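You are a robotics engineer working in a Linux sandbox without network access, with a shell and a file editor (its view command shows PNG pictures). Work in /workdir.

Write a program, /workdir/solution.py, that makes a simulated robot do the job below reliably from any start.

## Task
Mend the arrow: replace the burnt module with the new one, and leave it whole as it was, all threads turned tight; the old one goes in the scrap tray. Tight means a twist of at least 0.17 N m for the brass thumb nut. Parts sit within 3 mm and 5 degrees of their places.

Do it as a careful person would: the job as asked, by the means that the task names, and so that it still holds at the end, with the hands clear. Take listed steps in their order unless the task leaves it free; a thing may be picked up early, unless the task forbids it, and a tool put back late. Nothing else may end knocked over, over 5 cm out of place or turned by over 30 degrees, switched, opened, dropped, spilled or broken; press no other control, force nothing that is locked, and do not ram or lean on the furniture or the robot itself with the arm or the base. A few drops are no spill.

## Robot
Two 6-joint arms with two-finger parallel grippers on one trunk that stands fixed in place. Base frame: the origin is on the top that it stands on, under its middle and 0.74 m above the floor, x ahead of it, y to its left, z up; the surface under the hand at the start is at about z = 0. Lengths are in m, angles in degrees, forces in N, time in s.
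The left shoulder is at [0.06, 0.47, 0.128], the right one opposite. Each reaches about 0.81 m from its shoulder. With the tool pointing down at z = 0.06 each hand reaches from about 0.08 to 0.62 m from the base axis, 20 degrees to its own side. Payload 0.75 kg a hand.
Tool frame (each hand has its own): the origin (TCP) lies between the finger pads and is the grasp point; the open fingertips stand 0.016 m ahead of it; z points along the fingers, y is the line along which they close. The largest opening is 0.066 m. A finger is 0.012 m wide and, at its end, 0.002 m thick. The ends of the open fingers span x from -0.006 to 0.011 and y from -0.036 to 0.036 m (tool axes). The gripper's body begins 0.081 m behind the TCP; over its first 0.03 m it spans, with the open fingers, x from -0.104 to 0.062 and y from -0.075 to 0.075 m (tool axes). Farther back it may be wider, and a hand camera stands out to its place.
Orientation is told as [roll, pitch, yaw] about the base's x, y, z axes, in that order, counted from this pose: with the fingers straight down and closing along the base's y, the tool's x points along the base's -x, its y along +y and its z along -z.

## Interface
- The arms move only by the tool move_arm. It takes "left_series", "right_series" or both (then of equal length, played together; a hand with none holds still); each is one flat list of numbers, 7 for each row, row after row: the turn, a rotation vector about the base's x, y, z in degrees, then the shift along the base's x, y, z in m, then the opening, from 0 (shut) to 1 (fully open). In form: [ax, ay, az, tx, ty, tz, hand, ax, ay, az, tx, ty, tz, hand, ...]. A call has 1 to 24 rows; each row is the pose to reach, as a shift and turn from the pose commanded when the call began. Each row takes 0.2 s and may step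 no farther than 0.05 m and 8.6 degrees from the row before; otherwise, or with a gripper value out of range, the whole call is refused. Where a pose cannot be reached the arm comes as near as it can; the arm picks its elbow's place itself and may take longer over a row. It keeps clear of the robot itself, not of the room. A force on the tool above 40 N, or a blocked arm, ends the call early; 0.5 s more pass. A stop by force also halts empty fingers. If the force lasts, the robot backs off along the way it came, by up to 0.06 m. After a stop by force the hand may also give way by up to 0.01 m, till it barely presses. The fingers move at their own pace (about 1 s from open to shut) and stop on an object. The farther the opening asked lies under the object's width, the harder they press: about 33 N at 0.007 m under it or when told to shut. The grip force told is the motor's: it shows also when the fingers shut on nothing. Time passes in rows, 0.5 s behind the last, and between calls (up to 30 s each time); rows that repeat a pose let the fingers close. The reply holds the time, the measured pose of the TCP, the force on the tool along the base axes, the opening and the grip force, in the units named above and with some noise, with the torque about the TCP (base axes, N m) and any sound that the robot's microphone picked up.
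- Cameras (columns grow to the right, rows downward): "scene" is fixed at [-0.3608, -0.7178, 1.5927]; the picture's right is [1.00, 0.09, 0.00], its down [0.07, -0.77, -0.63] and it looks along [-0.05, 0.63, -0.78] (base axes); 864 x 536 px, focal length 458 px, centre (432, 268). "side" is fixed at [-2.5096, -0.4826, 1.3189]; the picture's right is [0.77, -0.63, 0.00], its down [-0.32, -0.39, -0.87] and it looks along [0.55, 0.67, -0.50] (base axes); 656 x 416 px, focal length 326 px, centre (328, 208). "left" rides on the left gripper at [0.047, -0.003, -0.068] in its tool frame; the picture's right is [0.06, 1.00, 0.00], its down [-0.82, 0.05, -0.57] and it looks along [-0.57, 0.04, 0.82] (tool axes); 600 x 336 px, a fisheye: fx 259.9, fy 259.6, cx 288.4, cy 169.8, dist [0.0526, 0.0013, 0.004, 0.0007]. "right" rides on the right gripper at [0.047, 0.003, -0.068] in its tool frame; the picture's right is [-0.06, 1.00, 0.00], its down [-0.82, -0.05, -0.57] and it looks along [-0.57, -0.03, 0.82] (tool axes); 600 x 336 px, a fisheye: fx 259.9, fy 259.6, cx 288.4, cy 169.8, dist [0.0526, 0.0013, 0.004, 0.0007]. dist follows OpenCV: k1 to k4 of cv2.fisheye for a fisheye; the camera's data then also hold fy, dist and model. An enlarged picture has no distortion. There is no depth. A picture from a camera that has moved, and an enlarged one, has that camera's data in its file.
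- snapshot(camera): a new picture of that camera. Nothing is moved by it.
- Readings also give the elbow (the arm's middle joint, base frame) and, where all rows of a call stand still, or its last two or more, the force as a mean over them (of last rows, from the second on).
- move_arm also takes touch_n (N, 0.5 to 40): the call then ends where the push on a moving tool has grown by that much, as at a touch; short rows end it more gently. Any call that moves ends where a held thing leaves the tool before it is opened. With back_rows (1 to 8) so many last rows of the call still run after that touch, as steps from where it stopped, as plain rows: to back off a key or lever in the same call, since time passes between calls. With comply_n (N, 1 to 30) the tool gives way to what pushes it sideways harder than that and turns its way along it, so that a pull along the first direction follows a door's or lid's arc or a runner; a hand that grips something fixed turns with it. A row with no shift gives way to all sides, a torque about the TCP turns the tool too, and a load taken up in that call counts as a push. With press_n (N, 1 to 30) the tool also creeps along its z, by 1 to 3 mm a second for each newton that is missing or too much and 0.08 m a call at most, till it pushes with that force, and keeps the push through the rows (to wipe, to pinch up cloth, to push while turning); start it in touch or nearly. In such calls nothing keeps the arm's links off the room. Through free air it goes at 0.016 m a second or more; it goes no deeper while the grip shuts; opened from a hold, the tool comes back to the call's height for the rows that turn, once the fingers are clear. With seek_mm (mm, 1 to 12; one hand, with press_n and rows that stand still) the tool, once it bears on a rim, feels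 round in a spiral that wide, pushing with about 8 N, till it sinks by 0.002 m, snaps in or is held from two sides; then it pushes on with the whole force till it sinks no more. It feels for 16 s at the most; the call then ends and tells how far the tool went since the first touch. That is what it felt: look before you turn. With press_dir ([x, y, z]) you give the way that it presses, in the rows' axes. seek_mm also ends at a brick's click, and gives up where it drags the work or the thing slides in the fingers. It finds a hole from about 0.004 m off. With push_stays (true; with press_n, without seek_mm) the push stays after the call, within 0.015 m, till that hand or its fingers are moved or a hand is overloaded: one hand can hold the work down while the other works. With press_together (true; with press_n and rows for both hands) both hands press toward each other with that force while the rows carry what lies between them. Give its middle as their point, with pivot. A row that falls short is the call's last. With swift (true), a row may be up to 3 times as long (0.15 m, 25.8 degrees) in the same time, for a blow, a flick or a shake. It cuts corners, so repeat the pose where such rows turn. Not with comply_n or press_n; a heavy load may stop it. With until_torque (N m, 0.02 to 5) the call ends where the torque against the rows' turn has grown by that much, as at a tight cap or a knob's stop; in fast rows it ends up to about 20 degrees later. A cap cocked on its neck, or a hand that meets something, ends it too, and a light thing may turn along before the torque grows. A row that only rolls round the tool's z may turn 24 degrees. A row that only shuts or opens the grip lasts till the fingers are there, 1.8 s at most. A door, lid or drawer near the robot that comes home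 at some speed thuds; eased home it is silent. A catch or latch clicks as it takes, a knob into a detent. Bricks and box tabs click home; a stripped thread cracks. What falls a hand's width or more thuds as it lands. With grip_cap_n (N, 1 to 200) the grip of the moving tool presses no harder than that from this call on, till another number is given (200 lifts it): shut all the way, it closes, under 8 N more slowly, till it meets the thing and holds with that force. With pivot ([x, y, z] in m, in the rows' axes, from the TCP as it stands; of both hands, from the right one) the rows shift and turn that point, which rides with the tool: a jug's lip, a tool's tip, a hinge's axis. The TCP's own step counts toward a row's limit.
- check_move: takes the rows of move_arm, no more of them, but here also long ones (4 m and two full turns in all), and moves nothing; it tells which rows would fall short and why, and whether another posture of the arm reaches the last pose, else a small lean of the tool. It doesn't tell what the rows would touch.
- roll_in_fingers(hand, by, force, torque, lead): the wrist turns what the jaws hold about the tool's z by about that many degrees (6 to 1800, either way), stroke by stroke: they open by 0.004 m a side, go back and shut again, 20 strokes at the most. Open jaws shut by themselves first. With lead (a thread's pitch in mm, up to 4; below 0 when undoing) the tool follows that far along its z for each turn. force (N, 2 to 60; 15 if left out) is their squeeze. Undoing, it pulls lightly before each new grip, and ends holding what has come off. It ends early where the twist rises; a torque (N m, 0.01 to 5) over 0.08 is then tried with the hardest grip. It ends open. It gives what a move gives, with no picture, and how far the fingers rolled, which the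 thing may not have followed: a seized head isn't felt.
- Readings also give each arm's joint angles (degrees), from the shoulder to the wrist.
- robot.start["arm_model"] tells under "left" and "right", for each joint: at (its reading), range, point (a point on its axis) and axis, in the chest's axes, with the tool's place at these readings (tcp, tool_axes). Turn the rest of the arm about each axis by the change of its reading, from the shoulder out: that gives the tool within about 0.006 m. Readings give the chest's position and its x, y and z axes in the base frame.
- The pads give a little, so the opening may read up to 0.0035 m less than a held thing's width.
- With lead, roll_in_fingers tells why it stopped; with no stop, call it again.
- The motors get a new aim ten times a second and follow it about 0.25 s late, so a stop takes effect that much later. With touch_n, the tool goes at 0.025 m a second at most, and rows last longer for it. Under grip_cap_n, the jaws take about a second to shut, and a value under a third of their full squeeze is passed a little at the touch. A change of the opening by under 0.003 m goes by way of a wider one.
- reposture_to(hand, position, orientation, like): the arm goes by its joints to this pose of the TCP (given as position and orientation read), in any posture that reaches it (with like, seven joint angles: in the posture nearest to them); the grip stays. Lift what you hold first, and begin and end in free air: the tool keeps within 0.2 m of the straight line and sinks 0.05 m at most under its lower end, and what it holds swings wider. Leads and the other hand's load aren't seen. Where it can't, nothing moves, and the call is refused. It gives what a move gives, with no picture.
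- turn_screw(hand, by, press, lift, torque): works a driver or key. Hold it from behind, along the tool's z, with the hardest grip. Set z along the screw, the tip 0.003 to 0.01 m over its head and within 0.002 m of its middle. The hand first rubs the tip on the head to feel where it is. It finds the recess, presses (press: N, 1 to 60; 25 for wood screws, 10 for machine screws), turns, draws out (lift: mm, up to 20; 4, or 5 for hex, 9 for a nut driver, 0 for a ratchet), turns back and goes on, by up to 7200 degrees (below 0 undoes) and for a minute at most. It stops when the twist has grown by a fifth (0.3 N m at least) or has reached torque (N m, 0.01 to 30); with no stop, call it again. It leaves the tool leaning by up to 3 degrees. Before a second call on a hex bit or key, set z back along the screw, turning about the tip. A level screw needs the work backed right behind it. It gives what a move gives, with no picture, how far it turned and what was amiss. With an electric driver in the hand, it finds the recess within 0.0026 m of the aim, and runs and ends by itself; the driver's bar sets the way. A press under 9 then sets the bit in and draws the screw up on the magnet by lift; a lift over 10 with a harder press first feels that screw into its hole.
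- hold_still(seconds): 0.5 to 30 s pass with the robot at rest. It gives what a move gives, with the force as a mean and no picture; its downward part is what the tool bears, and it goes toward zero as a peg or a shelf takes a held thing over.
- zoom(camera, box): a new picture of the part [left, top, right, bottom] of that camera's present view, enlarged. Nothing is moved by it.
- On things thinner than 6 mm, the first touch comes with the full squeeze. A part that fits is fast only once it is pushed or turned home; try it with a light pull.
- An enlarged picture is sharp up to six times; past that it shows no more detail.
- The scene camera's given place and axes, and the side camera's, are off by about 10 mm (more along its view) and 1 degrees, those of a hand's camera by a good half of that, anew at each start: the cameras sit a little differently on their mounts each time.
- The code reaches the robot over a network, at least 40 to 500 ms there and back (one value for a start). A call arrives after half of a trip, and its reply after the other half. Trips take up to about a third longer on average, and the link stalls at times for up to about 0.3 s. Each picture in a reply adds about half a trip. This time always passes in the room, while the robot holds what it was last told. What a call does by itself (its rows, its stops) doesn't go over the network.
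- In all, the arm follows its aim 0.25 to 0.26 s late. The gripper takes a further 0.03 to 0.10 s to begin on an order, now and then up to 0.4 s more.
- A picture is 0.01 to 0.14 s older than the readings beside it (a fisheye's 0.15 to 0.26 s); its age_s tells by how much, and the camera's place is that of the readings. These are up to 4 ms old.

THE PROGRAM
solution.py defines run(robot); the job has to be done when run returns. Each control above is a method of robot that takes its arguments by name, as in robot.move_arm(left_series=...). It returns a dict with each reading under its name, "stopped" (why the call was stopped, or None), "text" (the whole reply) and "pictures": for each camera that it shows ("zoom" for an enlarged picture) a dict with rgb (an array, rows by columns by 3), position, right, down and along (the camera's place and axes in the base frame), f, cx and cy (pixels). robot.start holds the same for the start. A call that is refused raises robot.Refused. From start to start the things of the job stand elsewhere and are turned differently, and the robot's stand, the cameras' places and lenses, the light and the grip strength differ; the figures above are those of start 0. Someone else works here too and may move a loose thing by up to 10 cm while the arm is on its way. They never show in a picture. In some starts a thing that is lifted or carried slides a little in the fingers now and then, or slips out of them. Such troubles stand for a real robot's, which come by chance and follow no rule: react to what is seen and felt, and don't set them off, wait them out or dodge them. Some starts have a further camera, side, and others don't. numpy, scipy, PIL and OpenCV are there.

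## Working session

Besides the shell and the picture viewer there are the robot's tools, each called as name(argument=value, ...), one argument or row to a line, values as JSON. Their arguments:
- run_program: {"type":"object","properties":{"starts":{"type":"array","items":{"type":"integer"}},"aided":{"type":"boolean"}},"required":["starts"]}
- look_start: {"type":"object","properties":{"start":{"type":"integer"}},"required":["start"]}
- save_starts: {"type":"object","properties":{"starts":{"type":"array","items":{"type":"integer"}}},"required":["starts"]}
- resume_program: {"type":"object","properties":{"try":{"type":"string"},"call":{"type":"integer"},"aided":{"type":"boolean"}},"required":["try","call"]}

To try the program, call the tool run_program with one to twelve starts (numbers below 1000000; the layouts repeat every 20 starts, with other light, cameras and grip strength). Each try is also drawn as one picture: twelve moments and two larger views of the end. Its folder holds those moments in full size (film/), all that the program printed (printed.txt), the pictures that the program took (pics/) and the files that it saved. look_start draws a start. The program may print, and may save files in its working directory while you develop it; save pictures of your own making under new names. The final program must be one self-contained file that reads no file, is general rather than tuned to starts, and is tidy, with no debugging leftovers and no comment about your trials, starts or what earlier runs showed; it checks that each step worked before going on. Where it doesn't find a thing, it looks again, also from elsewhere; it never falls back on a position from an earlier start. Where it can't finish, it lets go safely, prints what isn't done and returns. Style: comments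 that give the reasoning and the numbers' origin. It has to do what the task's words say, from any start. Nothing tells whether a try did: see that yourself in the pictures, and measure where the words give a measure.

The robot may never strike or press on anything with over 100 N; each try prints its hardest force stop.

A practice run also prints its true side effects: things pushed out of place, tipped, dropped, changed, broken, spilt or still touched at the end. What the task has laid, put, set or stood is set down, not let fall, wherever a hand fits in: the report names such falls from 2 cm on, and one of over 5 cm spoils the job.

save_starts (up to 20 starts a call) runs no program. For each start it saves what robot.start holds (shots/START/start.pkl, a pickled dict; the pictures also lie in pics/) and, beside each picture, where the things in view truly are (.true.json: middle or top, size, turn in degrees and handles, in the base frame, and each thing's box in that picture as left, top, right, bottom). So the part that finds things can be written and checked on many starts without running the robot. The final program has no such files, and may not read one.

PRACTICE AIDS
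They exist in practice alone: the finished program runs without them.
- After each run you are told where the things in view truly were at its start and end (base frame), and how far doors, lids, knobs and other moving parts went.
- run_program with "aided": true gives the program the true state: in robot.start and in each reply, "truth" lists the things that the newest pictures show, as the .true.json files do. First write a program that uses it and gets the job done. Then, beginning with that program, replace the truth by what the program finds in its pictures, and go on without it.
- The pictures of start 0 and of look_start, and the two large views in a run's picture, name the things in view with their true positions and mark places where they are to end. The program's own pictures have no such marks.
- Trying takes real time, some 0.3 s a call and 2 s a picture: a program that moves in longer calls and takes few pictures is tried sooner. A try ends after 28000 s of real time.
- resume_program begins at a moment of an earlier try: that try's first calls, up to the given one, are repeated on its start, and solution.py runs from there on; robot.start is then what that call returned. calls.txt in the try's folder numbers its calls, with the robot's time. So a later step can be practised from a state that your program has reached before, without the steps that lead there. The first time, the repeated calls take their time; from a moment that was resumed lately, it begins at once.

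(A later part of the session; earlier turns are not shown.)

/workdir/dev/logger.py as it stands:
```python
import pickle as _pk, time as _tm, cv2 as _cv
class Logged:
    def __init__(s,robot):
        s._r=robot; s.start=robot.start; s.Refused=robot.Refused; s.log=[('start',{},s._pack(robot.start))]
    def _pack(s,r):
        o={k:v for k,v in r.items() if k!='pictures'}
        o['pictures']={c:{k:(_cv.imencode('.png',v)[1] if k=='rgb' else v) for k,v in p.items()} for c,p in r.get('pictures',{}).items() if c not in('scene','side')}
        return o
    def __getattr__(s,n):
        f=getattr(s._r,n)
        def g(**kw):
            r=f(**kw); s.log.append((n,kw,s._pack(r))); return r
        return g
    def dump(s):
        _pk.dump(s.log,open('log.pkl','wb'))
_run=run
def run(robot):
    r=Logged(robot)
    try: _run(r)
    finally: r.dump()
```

View /workdir/pics/m.png

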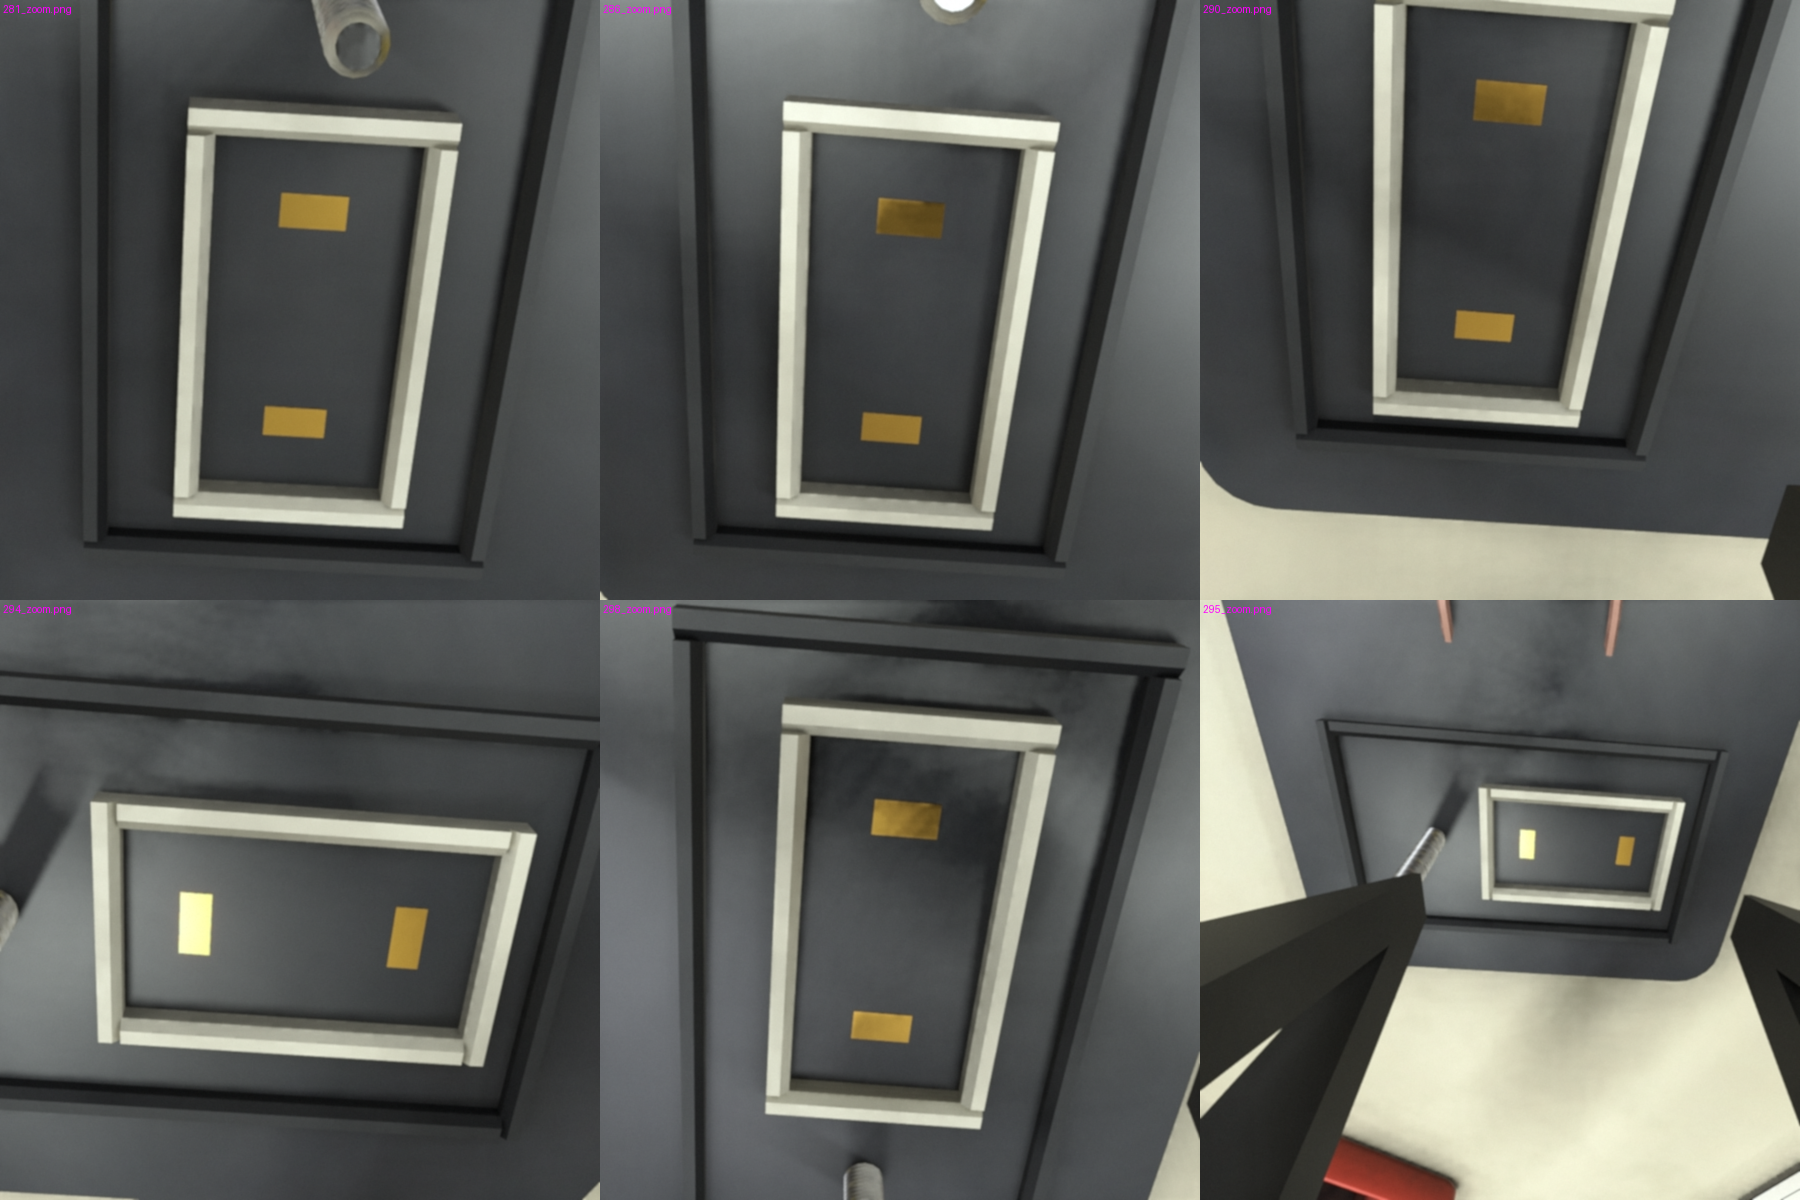

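```bash
cd /workdir; ls; ls dev; wc -l dev/*.py; cat dev/mk.sh; cat dev/a_base.py dev/b_vision.py
```

```text
dev
lib0.py
mont.py
pics
runs
shots
solution.py
start0
a_base.py
b_vision.py
c_things.py
d_arm.py
dbg.py
e_exp.py
he.pkl
k0.py
lib.py
logger.py
mk.sh
t1.py
t10.py
t11.py
t12.py
t13.py
t14.py
t15.py
t16.py
t17.py
t18.py
t19.py
t2.py
t20.py
t21.py
t3.py
t4.py
t5.py
t6.py
t7.py
t8.py
t9.py
two.pkl
v0.py
v1.py
x1.py
x2.py
x3.py
x4.py
x5.py
x6.py
x7.py
x8.py
   79 dev/a_base.py
  277 dev/b_vision.py
   90 dev/c_things.py
  185 dev/d_arm.py
   82 dev/dbg.py
   89 dev/e_exp.py
   21 dev/k0.py
   13 dev/lib.py
   20 dev/logger.py
    8 dev/t1.py
    8 dev/t10.py
   14 dev/t11.py
   13 dev/t12.py
   23 dev/t13.py
   16 dev/t14.py
   21 dev/t15.py
   12 dev/t16.py
   22 dev/t17.py
   12 dev/t18.py
    8 dev/t19.py
   17 dev/t2.py
   17 dev/t20.py
    6 dev/t21.py
   15 dev/t3.py
   28 dev/t4.py
   33 dev/t5.py
   16 dev/t6.py
   44 dev/t7.py
   14 dev/t8.py
   11 dev/t9.py
   51 dev/v0.py
   67 dev/v1.py
   16 dev/x1.py
   21 dev/x2.py
   27 dev/x3.py
   41 dev/x4.py
   16 dev/x5.py
   23 dev/x6.py
   19 dev/x7.py
   26 dev/x8.py
 1521 total
#!/bin/bash
cd /workdir/dev; cat a_base.py b_vision.py c_things.py d_arm.py e_exp.py $1 logger.py > ../solution.py
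import cv2
import numpy as np
from scipy.ndimage import map_coordinates
from scipy.spatial.transform import Rotation

MM = 0.001
DEG = np.pi / 180


class Trouble(Exception):
    """A step has not worked; the text says what was seen or felt."""


# ---------------------------------------------------------------- poses (4 x 4 matrices)

def frame(turn=np.eye(3), place=(0, 0, 0)):
    pose = np.eye(4)
    pose[:3, :3], pose[:3, 3] = turn, place
    return pose


def shift(x=0.0, y=0.0, z=0.0):
    return frame(place=(x, y, z))


def spin(x=0.0, y=0.0, z=0.0):
    return frame(Rotation.from_rotvec([x, y, z]).as_matrix())


def flat(x, y, yaw, z=0.0):
    return shift(x, y, z) @ spin(z=yaw)


def nudge(six):
    return shift(*six[:3]) @ spin(*six[3:])


def inverse(pose):
    return frame(pose[:3, :3].T, -pose[:3, :3].T @ pose[:3, 3])


def apply(pose, points):
    return np.asarray(points, float) @ pose[:3, :3].T + pose[:3, 3]


def gap(to, origin):
    """Shift and rotation vector that lead from one pose to another, in their common axes."""
    turn = Rotation.from_matrix(to[:3, :3] @ origin[:3, :3].T).as_rotvec()
    return np.r_[to[:3, 3] - origin[:3, 3], turn]


def between(a, b, part):
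    d = gap(b, a) * part
    return frame(spin(*d[3:])[:3, :3] @ a[:3, :3], a[:3, 3] + d[:3])


def yaw_of(pose):
    return np.arctan2(pose[1, 0], pose[0, 0])


def wrap(angle):
    return (angle + np.pi) % (2 * np.pi) - np.pi


def norm(vector):
    return float(np.linalg.norm(vector))


def orthonormal(columns):
    u, _, v = np.linalg.svd(np.array(columns, float).T)
    return u @ v


DOWN = spin(y=np.pi)        # the tool with its fingers straight down, closing along y


def read_pose(reply, side):
    turn = Rotation.from_euler('xyz', reply[side + '_orientation'], degrees=True).as_matrix()
    return frame(turn @ DOWN[:3, :3], reply[side + '_position'])


# ---------------------------------------------------------------- pictures

LIGHT, YELLOW, BLUE, RED = range(4)     # the channels in which edges are sought


class View:
    """One picture with its lens. `pose` (camera in the world) and `masked` (pixels covered
    by the fingers) are filled in by the arm that took it."""

    def __init__(self, data):
        self.focal = np.array([data['f'], data.get('fy', data['f'])])
        self.middle = np.array([data['cx'], data['cy']]) - 0.5
        self.dist = data.get('dist')
        self.pose = frame(orthonormal([data['right'], data['down'], data['along']]), data['position'])
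        rgb = data['rgb'].astype(np.float32)
        self.size = np.array(rgb.shape[1::-1])
        self.masked, self.doubt = np.zeros(rgb.shape[:2], bool), np.zeros(6)
        # The pale bench fills most of the brighter part of any picture, so it serves as the
        # white reference against exposure and colour cast.
        grey = rgb.mean(2)
        low, high = np.percentile(grey, [72, 92])
        self.rgb = rgb / np.maximum(np.median(rgb[(grey >= low) & (grey <= high)], axis=0), 20)
        r, g, b = self.rgb.transpose(2, 0, 1)
        self.channels = np.stack([(r + g + b) / 3, (r + g) / 2 - b, b - r, r - g])

    def project(self, points):
        """Pixels of points that are given in the camera's frame."""
        xy, z = points[..., :2], points[..., 2]
        if self.dist is None:
            scale = 1 / np.maximum(z, 1e-4)
        else:
            r = np.linalg.norm(xy, axis=-1) + 1e-12
            t = np.arctan2(r, z)
            scale = t * np.polyval([*self.dist[::-1], 1], t * t) / r
        return xy * scale[..., None] * self.focal + self.middle

    def pixels(self, points):
        return self.project(apply(inverse(self.pose), points))

    def shows(self, pixels):
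        inside = ((pixels > 3) & (pixels < self.size - 4)).all(-1)
        if self.dist is not None:       # a fisheye's picture is black beyond about 67 degrees
            inside &= np.linalg.norm((pixels - self.middle) / self.focal, axis=-1) < 1.17
        i = np.clip(np.round(pixels), 0, self.size - 1).astype(int)
        return inside & ~self.masked[i[..., 1], i[..., 0]]

    def sample(self, channel, pixels):
        where = [np.broadcast_to(channel, pixels.shape[:-1]), pixels[..., 1], pixels[..., 0]]
        return map_coordinates(self.channels, where, order=1, mode='nearest')


# An edge model is a table with one row for each point on an edge: its place (3), the edge's
# direction (3), a direction across it (3), and its look (3). The look is a channel, whether that
# rises (+1) or falls (-1) across the edge or may do either (0), and the least step that counts.

def edge(a, b, across, look, step=2 * MM):
    a, b = np.array(a, float), np.array(b, float)
    count = max(2, int(norm(b - a) / step) + 1)
    rest = np.r_[(b - a) / norm(b - a), across, look]
    return np.hstack([np.linspace(a, b, count), np.tile(rest, (count, 1))])


def ring(centre, radius, look, count=40):
    t = np.arange(count) * 2 * np.pi / count
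    out = np.c_[np.cos(t), np.sin(t), 0 * t]
    return np.hstack([np.array(centre) + radius * out, np.cross([0, 0, 1], out), out, np.tile(look, (count, 1))])


def bar_outline(eye, a, b, section, look, step=2 * MM):
    """The two outline edges, seen from `eye`, of a convex section that runs from a to b."""
    a, b, section = np.array(a, float), np.array(b, float), np.array(section, float)
    along = (b - a) / norm(b - a)
    rays = a + section - eye
    rays -= np.outer(rays @ along, along)
    ahead = rays.mean(0)
    bearing = np.arctan2(rays @ np.cross(along, ahead), rays @ ahead)
    return np.vstack([edge(a + section[i], b + section[i], way * np.cross(along, rays[i]) / norm(rays[i]), look, step)
                      for i, way in ((bearing.argmax(), 1), (bearing.argmin(), -1))])


def box_outline(eye, size, look, corner=2 * MM, step=2 * MM, axes=(0, 1, 2)):
    """The outline of a box that stands on its frame's origin; its corners are left out."""
    half, rows = np.diag(size) / 2, []
    for i in axes:
        u, v, end = half[i - 1], half[i - 2], half[i] * (1 - 2 * corner / size[i])
        over = all(abs(eye - half[2])[j] < size[j] / 2 for j in range(3) if j != i)
        if not over:
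            rows.append(bar_outline(eye, half[2] - end, half[2] + end, [u + v, u - v, -u - v, v - u], look, step))
    return np.vstack(rows)


def behind_box(eye, points, pose, size, margin=0.0):
    """Which points a box (standing on the origin of `pose`) hides from the eye."""
    back = inverse(pose @ shift(z=size[2] / 2))
    eye, half = apply(back, eye), np.array(size) / 2 + margin
    rays = apply(back, points) - eye
    rays[abs(rays) < 1e-9] = 1e-9
    a, b = (-half - eye) / rays, (half - eye) / rays
    enter, leave = np.minimum(a, b).max(1), np.maximum(a, b).min(1)
    return (enter < leave) & (enter < 0.99) & (leave > 0)


def edge_normals(view, pose, rows):
    """Where the rows fall in the picture, with unit vectors along and across each edge."""
    points = apply(pose, rows[:, :3])
    pixels = view.project(points)
    along, across = (view.project(points + 1e-4 * rows[:, i:i + 3] @ pose[:3, :3].T) - pixels for i in (3, 6))
    along /= np.linalg.norm(along, axis=1, keepdims=True) + 1e-12
    normal = along[:, ::-1] * [-1, 1]
    normal *= np.where((normal * across).sum(1) < 0, -1, 1)[:, None]
    return pixels, along, normal


def seek_edges(view, pose, rows, reach):
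    """For each row, the likeliest step in the picture within about `reach` pixels of it."""
    pixels, along, normal = edge_normals(view, pose, rows)
    steps = np.arange(-int(1.5 * reach) - 3, int(1.5 * reach) + 4.0)
    spots = (pixels[:, None, None] + normal[:, None, None] * steps[:, None, None]
             + along[:, None, None] * np.array([-1.5, 0, 1.5])[:, None])
    profile = view.sample(rows[:, 9, None, None], spots).mean(2)
    slope = profile[:, 2:] - profile[:, :-2]
    sign = np.where(rows[:, 10:11] == 0, np.sign(slope[:, 1:-1]), rows[:, 10:11])
    left, top, right = slope[:, :-2] * sign, slope[:, 1:-1] * sign, slope[:, 2:] * sign
    strength = np.clip((left + right) / rows[:, 11:] - 0.5, 0, 1) * (top >= right) * (top > left)
    score = strength * np.sqrt(np.maximum(top, 0)) * np.exp(-0.5 * (steps[2:-2] / reach) ** 2)
    best = np.arange(len(rows)), score.argmax(1)
    left, top, right = left[best], top[best], right[best]
    offset = steps[best[1] + 2] + np.clip(0.5 * (left - right) / np.minimum(left - 2 * top + right, -1e-9), -0.5, 0.5)
    return pixels + normal * offset[:, None], normal, strength[best]


class Fit:
    """A model's pose in the world, as found in pictures. `share` is the part of its visible
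    edge points that lie on an edge, `count` their number, `sigma` the pose's uncertainty."""

    def __init__(self, pose, share, count, covariance):
        self.pose, self.share, self.count, self.covariance = pose, share, count, covariance
        self.sigma = np.sqrt(np.diag(covariance))


def visible_rows(view, model, pose, hidden_by):
    rows = model(apply(inverse(pose), view.pose[:3, 3]))
    points = apply(pose, rows[:, :3])
    keep = view.shows(view.pixels(points))
    for box in hidden_by:
        keep &= ~behind_box(view.pose[:3, 3], points, *box, margin=1.0 * MM)
    return rows[keep]


def search(view, model, guess, doubt, hidden_by, seed):
    """Draw poses round a guess, keep those whose edges have most contrast, and draw anew round
    them, ever more finely. This takes a fit past the wrong edges that lie near the right ones."""
    draw, mean, to_camera = np.random.default_rng(seed), np.zeros(6), inverse(view.pose)
    spread, weight = doubt, np.linalg.inv(doubt)
    for _ in range(9):
        rows = visible_rows(view, model, guess @ nudge(mean), hidden_by)
        rows = rows[::len(rows) // 110 + 1]
        if len(rows) < 5:
            break
        x = mean + draw.standard_normal((700, 6)) @ np.linalg.cholesky(spread).T
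        moved = np.einsum('kij,nj->kni', Rotation.from_rotvec(x[:, 3:]).as_matrix(), rows[:, :3]) + x[:, None, :3]
        pixels = view.project(apply(to_camera @ guess, moved))
        normal = edge_normals(view, to_camera @ guess @ nudge(mean), rows)[2]
        width = max(0.5 * np.median((pixels * normal).sum(2).std(0)), 0.006 * view.focal[0])
        blurred = np.array([cv2.blur(c, (2 * int(width * 0.7) + 1,) * 2) for c in view.channels])
        outer, inner = (np.clip(np.round(pixels + way * width * normal), 0, view.size - 1).astype(int) for way in (1, -1))
        channel = rows[:, 9].astype(int)
        step = blurred[channel, outer[..., 1], outer[..., 0]] - blurred[channel, inner[..., 1], inner[..., 0]]
        step = np.where(rows[:, 10] == 0, abs(step) / 2, step * rows[:, 10])
        score = (np.clip(step / rows[:, 11], -1, 2) * view.shows(pixels)).mean(1) - 0.004 * ((x @ weight) * x).sum(1)
        best = x[np.argsort(-score)[:35]]
        mean, spread = best.mean(0), np.cov(best.T) + 0.15 * spread
        if width <= 0.006 * view.focal[0]:
            break
    return mean


def fit_edges(shots, guess, doubt, x, hidden_by):
    """Move a model from the pose `guess` nudged by x until its edges lie on those of the pictures."""
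    prior = np.linalg.inv(doubt)
    for angle in (0.025, 0.015, 0.009, 0.006, 0.006):     # how far off edges are sought, in radians
        pose, found = guess @ nudge(x), []
        for view, model in shots:
            rows, to_camera = visible_rows(view, model, pose, hidden_by), inverse(view.pose)
            if len(rows):
                found.append((view, to_camera, rows, *seek_edges(view, to_camera @ pose, rows, angle * view.focal[0])))
        if not found:
            return Fit(guess, 0.0, 0, doubt)

        def misses(six):        # in radians, so that enlarged pictures count alike
            moved = guess @ nudge(six)
            return np.concatenate([((view.project(apply(to_camera @ moved, rows[:, :3])) - spot) * normal).sum(1)
                                   / view.focal[0] for view, to_camera, rows, spot, normal, _ in found])

        strength = np.concatenate([f[-1] for f in found])
        miss = misses(x)
        slopes = np.stack([misses(x + 1e-6 * unit) - miss for unit in np.eye(6)], 1) / 1e-6
        for k in range(5):
            scale = max(0.002, angle / (1.5 + k))
            # Neighbouring points err together, so five of them count as one.
            weight = strength / (1 + (miss / scale) ** 2) ** 2 / scale ** 2 / 5
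            information = slopes.T @ (slopes * weight[:, None]) + prior
            change = -np.linalg.solve(information, slopes.T @ (weight * miss) + prior @ x)
            x, miss = x + change, miss + slopes @ change
    good = (abs(miss) < 0.004) & (strength > 0.2)
    return Fit(guess @ nudge(x), good.mean(), int(good.sum()), np.linalg.inv(information))


def locate(shots, guess, freedom, hidden_by=(), tries=3, enough=0.9):
    """The best fit of a model near a guess.

    shots: pairs of a view and a model (a function of the eye's place in the model's frame), all
    taken from one place; freedom: how far the thing may be from the guess, along and about its
    own axes; hidden_by: (pose, size) of boxes that may stand in the way."""
    view, model = shots[0]
    camera = inverse(guess) @ view.pose
    turn = camera[:3, :3]
    lever = np.block([[turn, np.cross(camera[:3, 3], turn.T).T], [np.zeros((3, 3)), turn]]) * view.doubt
    doubt = np.diag(np.square(freedom)) + lever @ lever.T
    fits = [fit_edges(shots, guess, doubt, np.zeros(6), hidden_by)]
    for seed in range(tries):
        if seed and max(fit.share for fit in fits) > enough:
            break
        fits.append(fit_edges(shots, guess, doubt, search(view, model, guess, doubt, hidden_by, seed), hidden_by))
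    return max(fits, key=lambda fit: fit.share * fit.count)


def grid(*axes):
    return np.stack(np.meshgrid(*axes, indexing='ij'), -1).reshape(-1, len(axes))


# The outline of one finger in the tool's frame, y counted outward from its pad. It was
# triangulated from pictures at several openings: the outer edge on the camera's side, the tip,
# and the pad's edge on the far side.
FINGER_BACK = np.array([(8.4, 1.55, 16), (14.29, 15.16, -14)]) * MM
FINGER_TIP = np.array([(8.4, -0.05, 16), (-1.4, -0.1, 16)]) * MM
FINGER_FAR = np.array([(-1.4, -0.14, 16), (-16.14, 4.02, -24)]) * MM
# A generous polygon round all that a finger covers in its hand's picture.
FINGER_COVER = np.array([(-2.5, -1, 16), (9.5, -1, 17), (9.5, 2, 17), (17, 17, -17), (25, 17, -30), (25, 120, -30),
                         (0, 120, -90), (-40, 7, -90)]) * MM


def on_finger(points, way, opening):
    return (points + [0, opening / 2, 0]) * [1, way, 1]


def finger_model(opening):
    rows = []
    for way in (1, -1):
        for ends, part, out, step in ((FINGER_BACK, (0.05, 0.9), (1, 0, 0), 1.2), (FINGER_TIP, (0.2, 0.8), (0, -way, 0), 0.5),
                                      (FINGER_FAR, (0.05, 1.0), (0, -way, 0), 1.5)):
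            a, b = on_finger(ends, way, opening)
            rows.append(edge(a + (b - a) * part[0], a + (b - a) * part[1], out, (LIGHT, 1, 0.1), step * MM))
    return lambda eye: np.vstack(rows)


def find_mount(pictures, told):
    """The camera's true pose in the tool's frame, from (view, opening) pairs that show the bare
    fingers. The told mount is off by some 5 mm and half a degree."""
    shots = []
    for view, opening in pictures:
        view.pose, view.doubt, view.masked = told, np.zeros(6), np.zeros_like(view.masked)
        shots.append((view, finger_model(opening)))
    fit = locate(shots, np.eye(4), [7 * MM] * 3 + [0.7 * DEG] * 3, tries=5)
    return inverse(fit.pose) @ told, fit


def mask_fingers(view, mount, opening):
    mask = np.zeros(view.masked.shape, np.uint8)
    for way in (1, -1):
        corners = on_finger(FINGER_COVER, way, opening)
        outline = np.vstack([np.linspace(a, b, 12) for a, b in zip(corners, np.roll(corners, -1, 0))])
        pixels = np.clip(view.project(apply(inverse(mount), outline)), -5000, 5000)
        cv2.fillPoly(mask, [pixels.round().astype(np.int32)], 1)
    view.masked = mask > 0
```

```bash
cd /workdir/dev; cat c_things.py d_arm.py
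```

```text
# ---------------------------------------------------------------- the things

# Every thing's frame has its origin in the middle of its underside. The board's x runs from the
# arrow to the hood; hood and module sit on it with the same axes.
BOARD_SIZE = np.array([240, 132, 12]) * MM
HOOD_SIZE = np.array([48, 92, 28]) * MM
MODULE_SIZE = np.array([24, 46, 19]) * MM
TRAY_SIZE = np.array([110, 90, 24]) * MM
NUT_RADIUS, NUT_HEIGHT = 12.5 * MM, 14 * MM
HOOD_SEAT = shift(75 * MM, 0, 12 * MM)
NUT_SEAT = shift(75 * MM, -25 * MM, 40 * MM)
# The arrow's strokes: 8 mm wide, 16 mm high, with a half-round top.
STROKES = np.array([[(-68, 18.1), (12, 18.1)], [(-68, -18.1), (12, -18.1)],
                    [(-112.6, 0), (-64.1, 47)], [(-112.6, 0), (-64.1, -47)]]) * MM


def board_model(eye):
    rows = [box_outline(eye, BOARD_SIZE, (LIGHT, 1, 0.13), corner=12 * MM, step=3 * MM, axes=(0, 1))]
    up = np.array([0, 0, 1.0])
    for a, b in np.pad(STROKES, ((0, 0), (0, 0), (0, 1))):
        along = (b - a) / norm(b - a)
        side = np.cross(up, along) * 4.2 * MM
        section = [side * np.cos(t) + up * (24.1 + 4.2 * np.sin(t)) * MM for t in np.linspace(0, np.pi, 9)]
        section += [side + up * 12 * MM, up * 12 * MM - side]
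        outline = bar_outline(eye, a + along * 12 * MM, b - along * 5 * MM, section, (YELLOW, -1, 0.15), 3 * MM)
        rows.append(outline[outline[:, 2] > 20 * MM])       # their feet lie in shadow and blur
    return np.vstack(rows)


CELL = 2 * MM                               # of the maps of the bench
MAP_X = np.arange(-0.06, 0.62, CELL)        # all of the bench that the hands can work on
MAP_Y = np.arange(-0.50, 0.50, CELL)


def from_above(view, height):
    """The picture's channels on a level plane, as maps over MAP_X and MAP_Y, and where it shows it."""
    pixels = view.pixels(grid(MAP_X, MAP_Y, [height])).reshape(len(MAP_X), len(MAP_Y), 2)
    seen = view.shows(pixels)
    maps = [cv2.remap(c, pixels.astype(np.float32), None, cv2.INTER_LINEAR) for c in view.channels]
    return maps, seen


def ramp(values, low, high):
    return np.clip((values - low) / (high - low), 0, 1).astype(np.float32)


def stamp(shapes, yaw, half):
    """A map tile, `half` cells to each side, of weighted polygons turned by yaw."""
    tile = np.zeros((2 * half + 1,) * 2, np.float32)
    for corners, weight in shapes:
        cells = apply(spin(z=yaw), np.pad(corners, ((0, 0), (0, 1))))[:, 1::-1] / CELL + half
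        cv2.fillPoly(tile, [np.round(cells * 16).astype(np.int32)], float(weight), shift=4)
    return tile


def oblong(width, length, x=0.0, y=0.0):
    return np.array([(-1, -1), (1, -1), (1, 1), (-1, 1)]) * [width / 2, length / 2] + [x, y]


def matches(layers, yaws, half, count, least):
    """The best places and turns for a pattern. layers: pairs of a map and the shapes sought in it."""
    best = np.full(layers[0][0].shape, -np.inf, np.float32)
    turn = np.zeros_like(best)
    for yaw in yaws:
        score = 0
        for values, shapes in layers:
            tile = stamp(shapes, yaw, half)
            score = score + cv2.filter2D(values, -1, tile / np.maximum(tile, 0).sum(), borderType=cv2.BORDER_CONSTANT)
        turn[score > best] = yaw
        best = np.maximum(best, score)
    found = []
    while len(found) < count and best.max() / len(layers) > least:
        i, j = np.unravel_index(best.argmax(), best.shape)
        found.append(flat(MAP_X[i], MAP_Y[j], turn[i, j]))
        cv2.circle(best, (int(j), int(i)), half // 2, -np.inf, -1)
    return found


def board_guesses(view):
    """Where a yellow arrow on a dark plate of the board's size lies in the picture."""
    maps, seen = from_above(view, 18 * MM)
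    yellow = cv2.GaussianBlur(ramp(maps[YELLOW], 0.12, 0.3) * seen, (0, 0), 1.5)
    dark = (ramp(maps[LIGHT], 0.9, 0.6) - 0.5) * seen
    strokes = [(np.array([a + side, b + side, b - side, a - side]), 1) for a, b in STROKES
               for side in [(b - a)[::-1] * [-1, 1] / norm(b - a) * 6 * MM]]
    plate = oblong(*BOARD_SIZE[:2])
    return matches([(yellow, [(plate, -0.15)] + strokes), (dark, [(plate * 1.25, -1), (plate, 1)])],
                   np.arange(0, 360, 8) * DEG, 88, 3, 0.15)


# ---------------------------------------------------------------- the arms

JOINTS = [0, 1, 3, 4, 5, 6]     # the third of the seven listed joints is a dummy
# Measured in slow sweeps: a joint only starts to move once its command leads by this much ...
DEAD_BAND = np.array([0.25, 0.6, 0.25, 0.06, 0.03, 0.2]) * DEG
# ... and beyond that its motor pushes with so many N m for each radian of lead.
STIFFNESS = np.array([100, 190, 240, 100, 100, 11.0])
# The links as arm_model gives them; the upper arm is cranked at the elbow.
UPPER_ARM, FOREARM, HAND, CRANK = 0.3058, 0.3, 0.1997, 11.2 * DEG
LEVERS = np.array([1, 1, 1, 0.05, 0.05, 0.05])      # weighs a turn against a shift


class Arm:
    """One arm, moved in true poses. The joints' zero errors (`offset`) and the camera's place on
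    the hand (`mount`) are measured at the start. `lead` is how far each joint's command is ahead
    of the joint; moves take up the friction's dead band by it, so that small steps come out true."""

    def __init__(self, robot, side):
        self.robot, self.side = robot, side
        model = robot.start['arm_model'][side]
        chest = frame(orthonormal(robot.start['chest axes']), robot.start['chest position'])
        self.at = np.array(model['at'])[JOINTS] * DEG
        self.range = np.array(model['range'])[JOINTS] * DEG
        self.points = apply(chest, np.array(model['point'])[JOINTS])
        self.axes = np.array([chest[:3, :3] @ model['axis'][j] / norm(model['axis'][j]) for j in JOINTS])
        self.rest = chest @ frame(orthonormal(model['tool_axes']), model['tcp'])
        self.shoulder = self.points[1]
        self.offset, self.lead, self.grip = np.zeros(6), np.zeros(6), 1.0
        self.q = self.at
        self.read(robot.start)
        self.command = self.joints_for(frame(DOWN[:3, :3], self.pose[:3, 3]), self.q)
        self.mount = inverse(self.pose) @ View(robot.start['pictures'][side]).pose

    def kinematics(self, q):
        """The tool's pose at these joint angles, and its Jacobian."""
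        pose, axes, points = np.eye(4), [], []
        for axis, point, turn in zip(self.axes, self.points,
                                     Rotation.from_rotvec(self.axes * (q - self.at)[:, None]).as_matrix()):
            axes.append(pose[:3, :3] @ axis)
            points.append(apply(pose, point))
            pose = pose @ frame(turn, point - turn @ point)
        pose = pose @ self.rest
        return pose, np.hstack([np.cross(axes, pose[:3, 3] - np.array(points)), axes]).T

    def joints_for(self, pose, q):
        for _ in range(40):
            now, jacobian = self.kinematics(q)
            miss = gap(pose, now)
            if abs(miss).max() < 1e-6:
                return q
            step = np.linalg.solve(jacobian.T @ jacobian + 1e-6 * np.eye(6), jacobian.T @ miss)
            q = q + step / max(1.0, abs(step).max() / 0.35)
        return None

    def posture(self, pose):
        """The joint readings that put the tool at a true pose, elbow up, or None if there are none.
        A nearly straight elbow (under 20 degrees) moves the tool too coarsely to count."""
        x, y, z = apply(pose, [0, 0, -HAND]) - self.shoulder
        bend = (x * x + y * y + z * z - UPPER_ARM ** 2 - FOREARM ** 2) / (2 * UPPER_ARM * FOREARM)
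        if abs(bend) >= 1:
            return None
        pan, bend = np.arctan2(y, x), np.arccos(bend)
        lift = np.arctan2(np.hypot(x, y), z) - np.arctan2(FOREARM * np.sin(bend), UPPER_ARM + FOREARM * np.cos(bend))
        hand = (inverse(spin(z=pan) @ spin(y=lift + bend)) @ pose)[:3, :3]
        twist = wrap(2 * np.arctan2(hand[1, 2], hand[0, 2])) / 2
        hand = spin(z=-twist)[:3, :3] @ hand
        pitch, roll, way = np.arctan2(hand[0, 2], hand[2, 2]), np.arctan2(hand[1, 0], hand[1, 1]), self.axes[0, 2]
        q = self.joints_for(pose, np.array([way * pan, lift - CRANK, bend + CRANK, way * twist, pitch, way * roll]))
        if q is None:
            return None
        q = wrap(q - self.offset)
        fits = (q > self.range[:, 0] + 4 * DEG).all() and (q < self.range[:, 1] - 4 * DEG).all()
        return q if fits and q[2] > 20 * DEG else None

    def read(self, reply):
        angles = np.array(reply[self.side + '_joint angles'])[JOINTS] * DEG
        finer = self.joints_for(read_pose(reply, self.side), angles)     # the pose has more digits
        self.q = finer if finer is not None and abs(finer - angles).max() < 0.5 * DEG else angles
        self.opening = reply[self.side + '_opening']
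        self.force = np.array(reply.get(self.side + '_mean force', reply[self.side + '_wrist_force']))
        self.torque = np.array(reply[self.side + '_wrist_torque'])
        self.reply = reply

    @property
    def pose(self):
        return self.kinematics(self.q + self.offset)[0]

    def look(self, box=None):
        if box is None:
            view = View(self.robot.snapshot(camera=self.side)['pictures'][self.side])
        else:
            view = View(self.robot.zoom(camera=self.side, box=box)['pictures']['zoom'])
        view.pose, view.q = self.pose @ self.mount, self.q
        mask_fingers(view, self.mount, self.opening)
        return view

    def send(self, targets, grip, **options):
        """Play joint targets as rows. Rows count from the commanded pose, so that is kept track
        of; it lies off the readings by the joints' lead and by a sag that changes slowly."""
        self.grip = self.grip if grip is None else grip
        sag = self.command - self.q - self.lead
        began = self.q + self.lead
        ends, targets = [began] + list(targets), []
        for a, b in zip(ends, ends[1:]):        # a row may go 0.05 m and 8.6 degrees, a pure roll 24
            d = gap(self.kinematics(b + sag)[0], self.kinematics(a + sag)[0])
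            turn = max(norm(d[3:]), abs(b - a).max()) / (7.5 * DEG if abs(b - a)[:5].max() > 1e-9 else 21 * DEG)
            count = int(max(norm(d[:3]) / 0.045, turn)) + 1
            targets += [a + (b - a) * k / count for k in range(1, count + 1)]
        for first in range(0, len(targets), 24):
            origin, rows = self.kinematics(self.command)[0], []
            for q in targets[first:first + 24]:
                d = gap(self.kinematics(q + sag)[0], origin)
                rows += [*(d[3:] / DEG), *d[:3], self.grip]
            self.read(self.robot.move_arm(**{self.side + '_series': [float(v) for v in rows]}, **options))
            self.command, self.lead = q + sag, q - self.q
            if self.reply['stopped']:
                # The command is left where the tool is: on the rows' line, or (at an overload) as read.
                line = np.vstack([np.linspace(a, b, 8) for a, b in zip([began] + targets, targets)])
                misses = [norm(gap(self.kinematics(q)[0], self.kinematics(self.q)[0]) * LEVERS) for q in line]
                self.command = line[np.argmin(misses)] + sag if 'line' in self.reply['stopped'] else self.q
                self.lead = self.command - sag - self.q
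                return

    def follow(self, path, grip=None, wait=2):
        """Go through joint readings in free air. Each joint's command leads by its dead band in
        the direction in which it is going."""
        lead, last, commands, start = np.clip(self.lead, -DEAD_BAND, DEAD_BAND), self.q, [], self.q
        for q in path:
            lead = np.clip(lead + 20 * (q - last), -DEAD_BAND, DEAD_BAND)
            commands.append(q + lead)
            last = q
        self.send(commands + commands[-1:] * wait, grip)
        if self.reply['stopped']:
            raise Trouble(f'the {self.side} arm was stopped: {self.reply["stopped"]}')
        # A joint that has been dragged along lags by its dead band; the rest is the arm's sag.
        dragged = (abs(self.q - start) > 0.12 * DEG) & (abs(lead) > 0.99 * DEAD_BAND) & ((self.q - start) * lead > 0)
        self.lead = np.where(dragged, lead, np.clip(self.lead, -DEAD_BAND, DEAD_BAND))

    def line(self, start, goal, step):
        """Joint readings that take the tool's origin along a straight line. The wrist's joints turn
        evenly on the way, so they stay within their ranges and off the stretched wrist."""
        end = self.posture(goal)
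        if end is None:
            raise Trouble(f'the {self.side} hand does not reach {goal[:3, 3].round(3).tolist()}')
        a, b = self.kinematics(start + self.offset)[0][:3, 3], goal[:3, 3]
        count = int(max(norm(b - a) / step, abs(end - start).max() / (7 * DEG))) + 1
        path = []
        for k in range(1, count + 1):
            q = start + (end - start) * k / count
            for _ in range(4):
                pose, jacobian = self.kinematics(q + self.offset)
                q[:3] += np.linalg.solve(jacobian[:3, :3], a + (b - a) * k / count - pose[:3, 3])
            path.append(q)
        return path

    def move(self, *poses, grip=None, step=0.03, wait=2):
        path = [self.q]
        for pose in poses:
            path += self.line(path[-1], pose, step)
        self.follow(path[1:], grip, wait)

    def settle(self, goal, within=0.5 * MM, height=1.0 * MM, tries=10):
        """Correct small misses until the readings put the fingertips at their goal. The big joints
        stick and slip by 1 to 2 mm, so the last of a sideways miss is taken out by leaning the wrist."""
        tips = shift(z=16 * MM)
        for k in range(tries):
            miss = gap(goal @ tips, self.pose @ tips)
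            upright = norm(miss[3:5]) < 1.2 * DEG
            if upright and norm(miss[:2]) < within and abs(miss[2]) < height and abs(miss[5]) < 0.5 * DEG:
                break
            if not upright or norm(miss[:2]) > 3.5 * MM:
                self.move(goal, step=3 * MM)
                continue
            jacobian = self.kinematics(self.q + self.offset)[1]
            jacobian[:3] += np.cross(jacobian[3:].T, 16 * MM * self.pose[:3, 2]).T
            change = np.linalg.solve(jacobian, np.eye(6)[2] * miss[2] * 0.8 * (abs(miss[2]) > height))
            change[3:] += np.linalg.solve(jacobian[[0, 1, 5], 3:], miss[[0, 1, 5]] * 0.85)
            self.follow([self.q + change], wait=1)
        return k

    def set_grip(self, grip, wait=6, **options):
        self.lead = np.clip(self.lead, -DEAD_BAND, DEAD_BAND)
        self.send([self.q] * wait, grip, **options)
```

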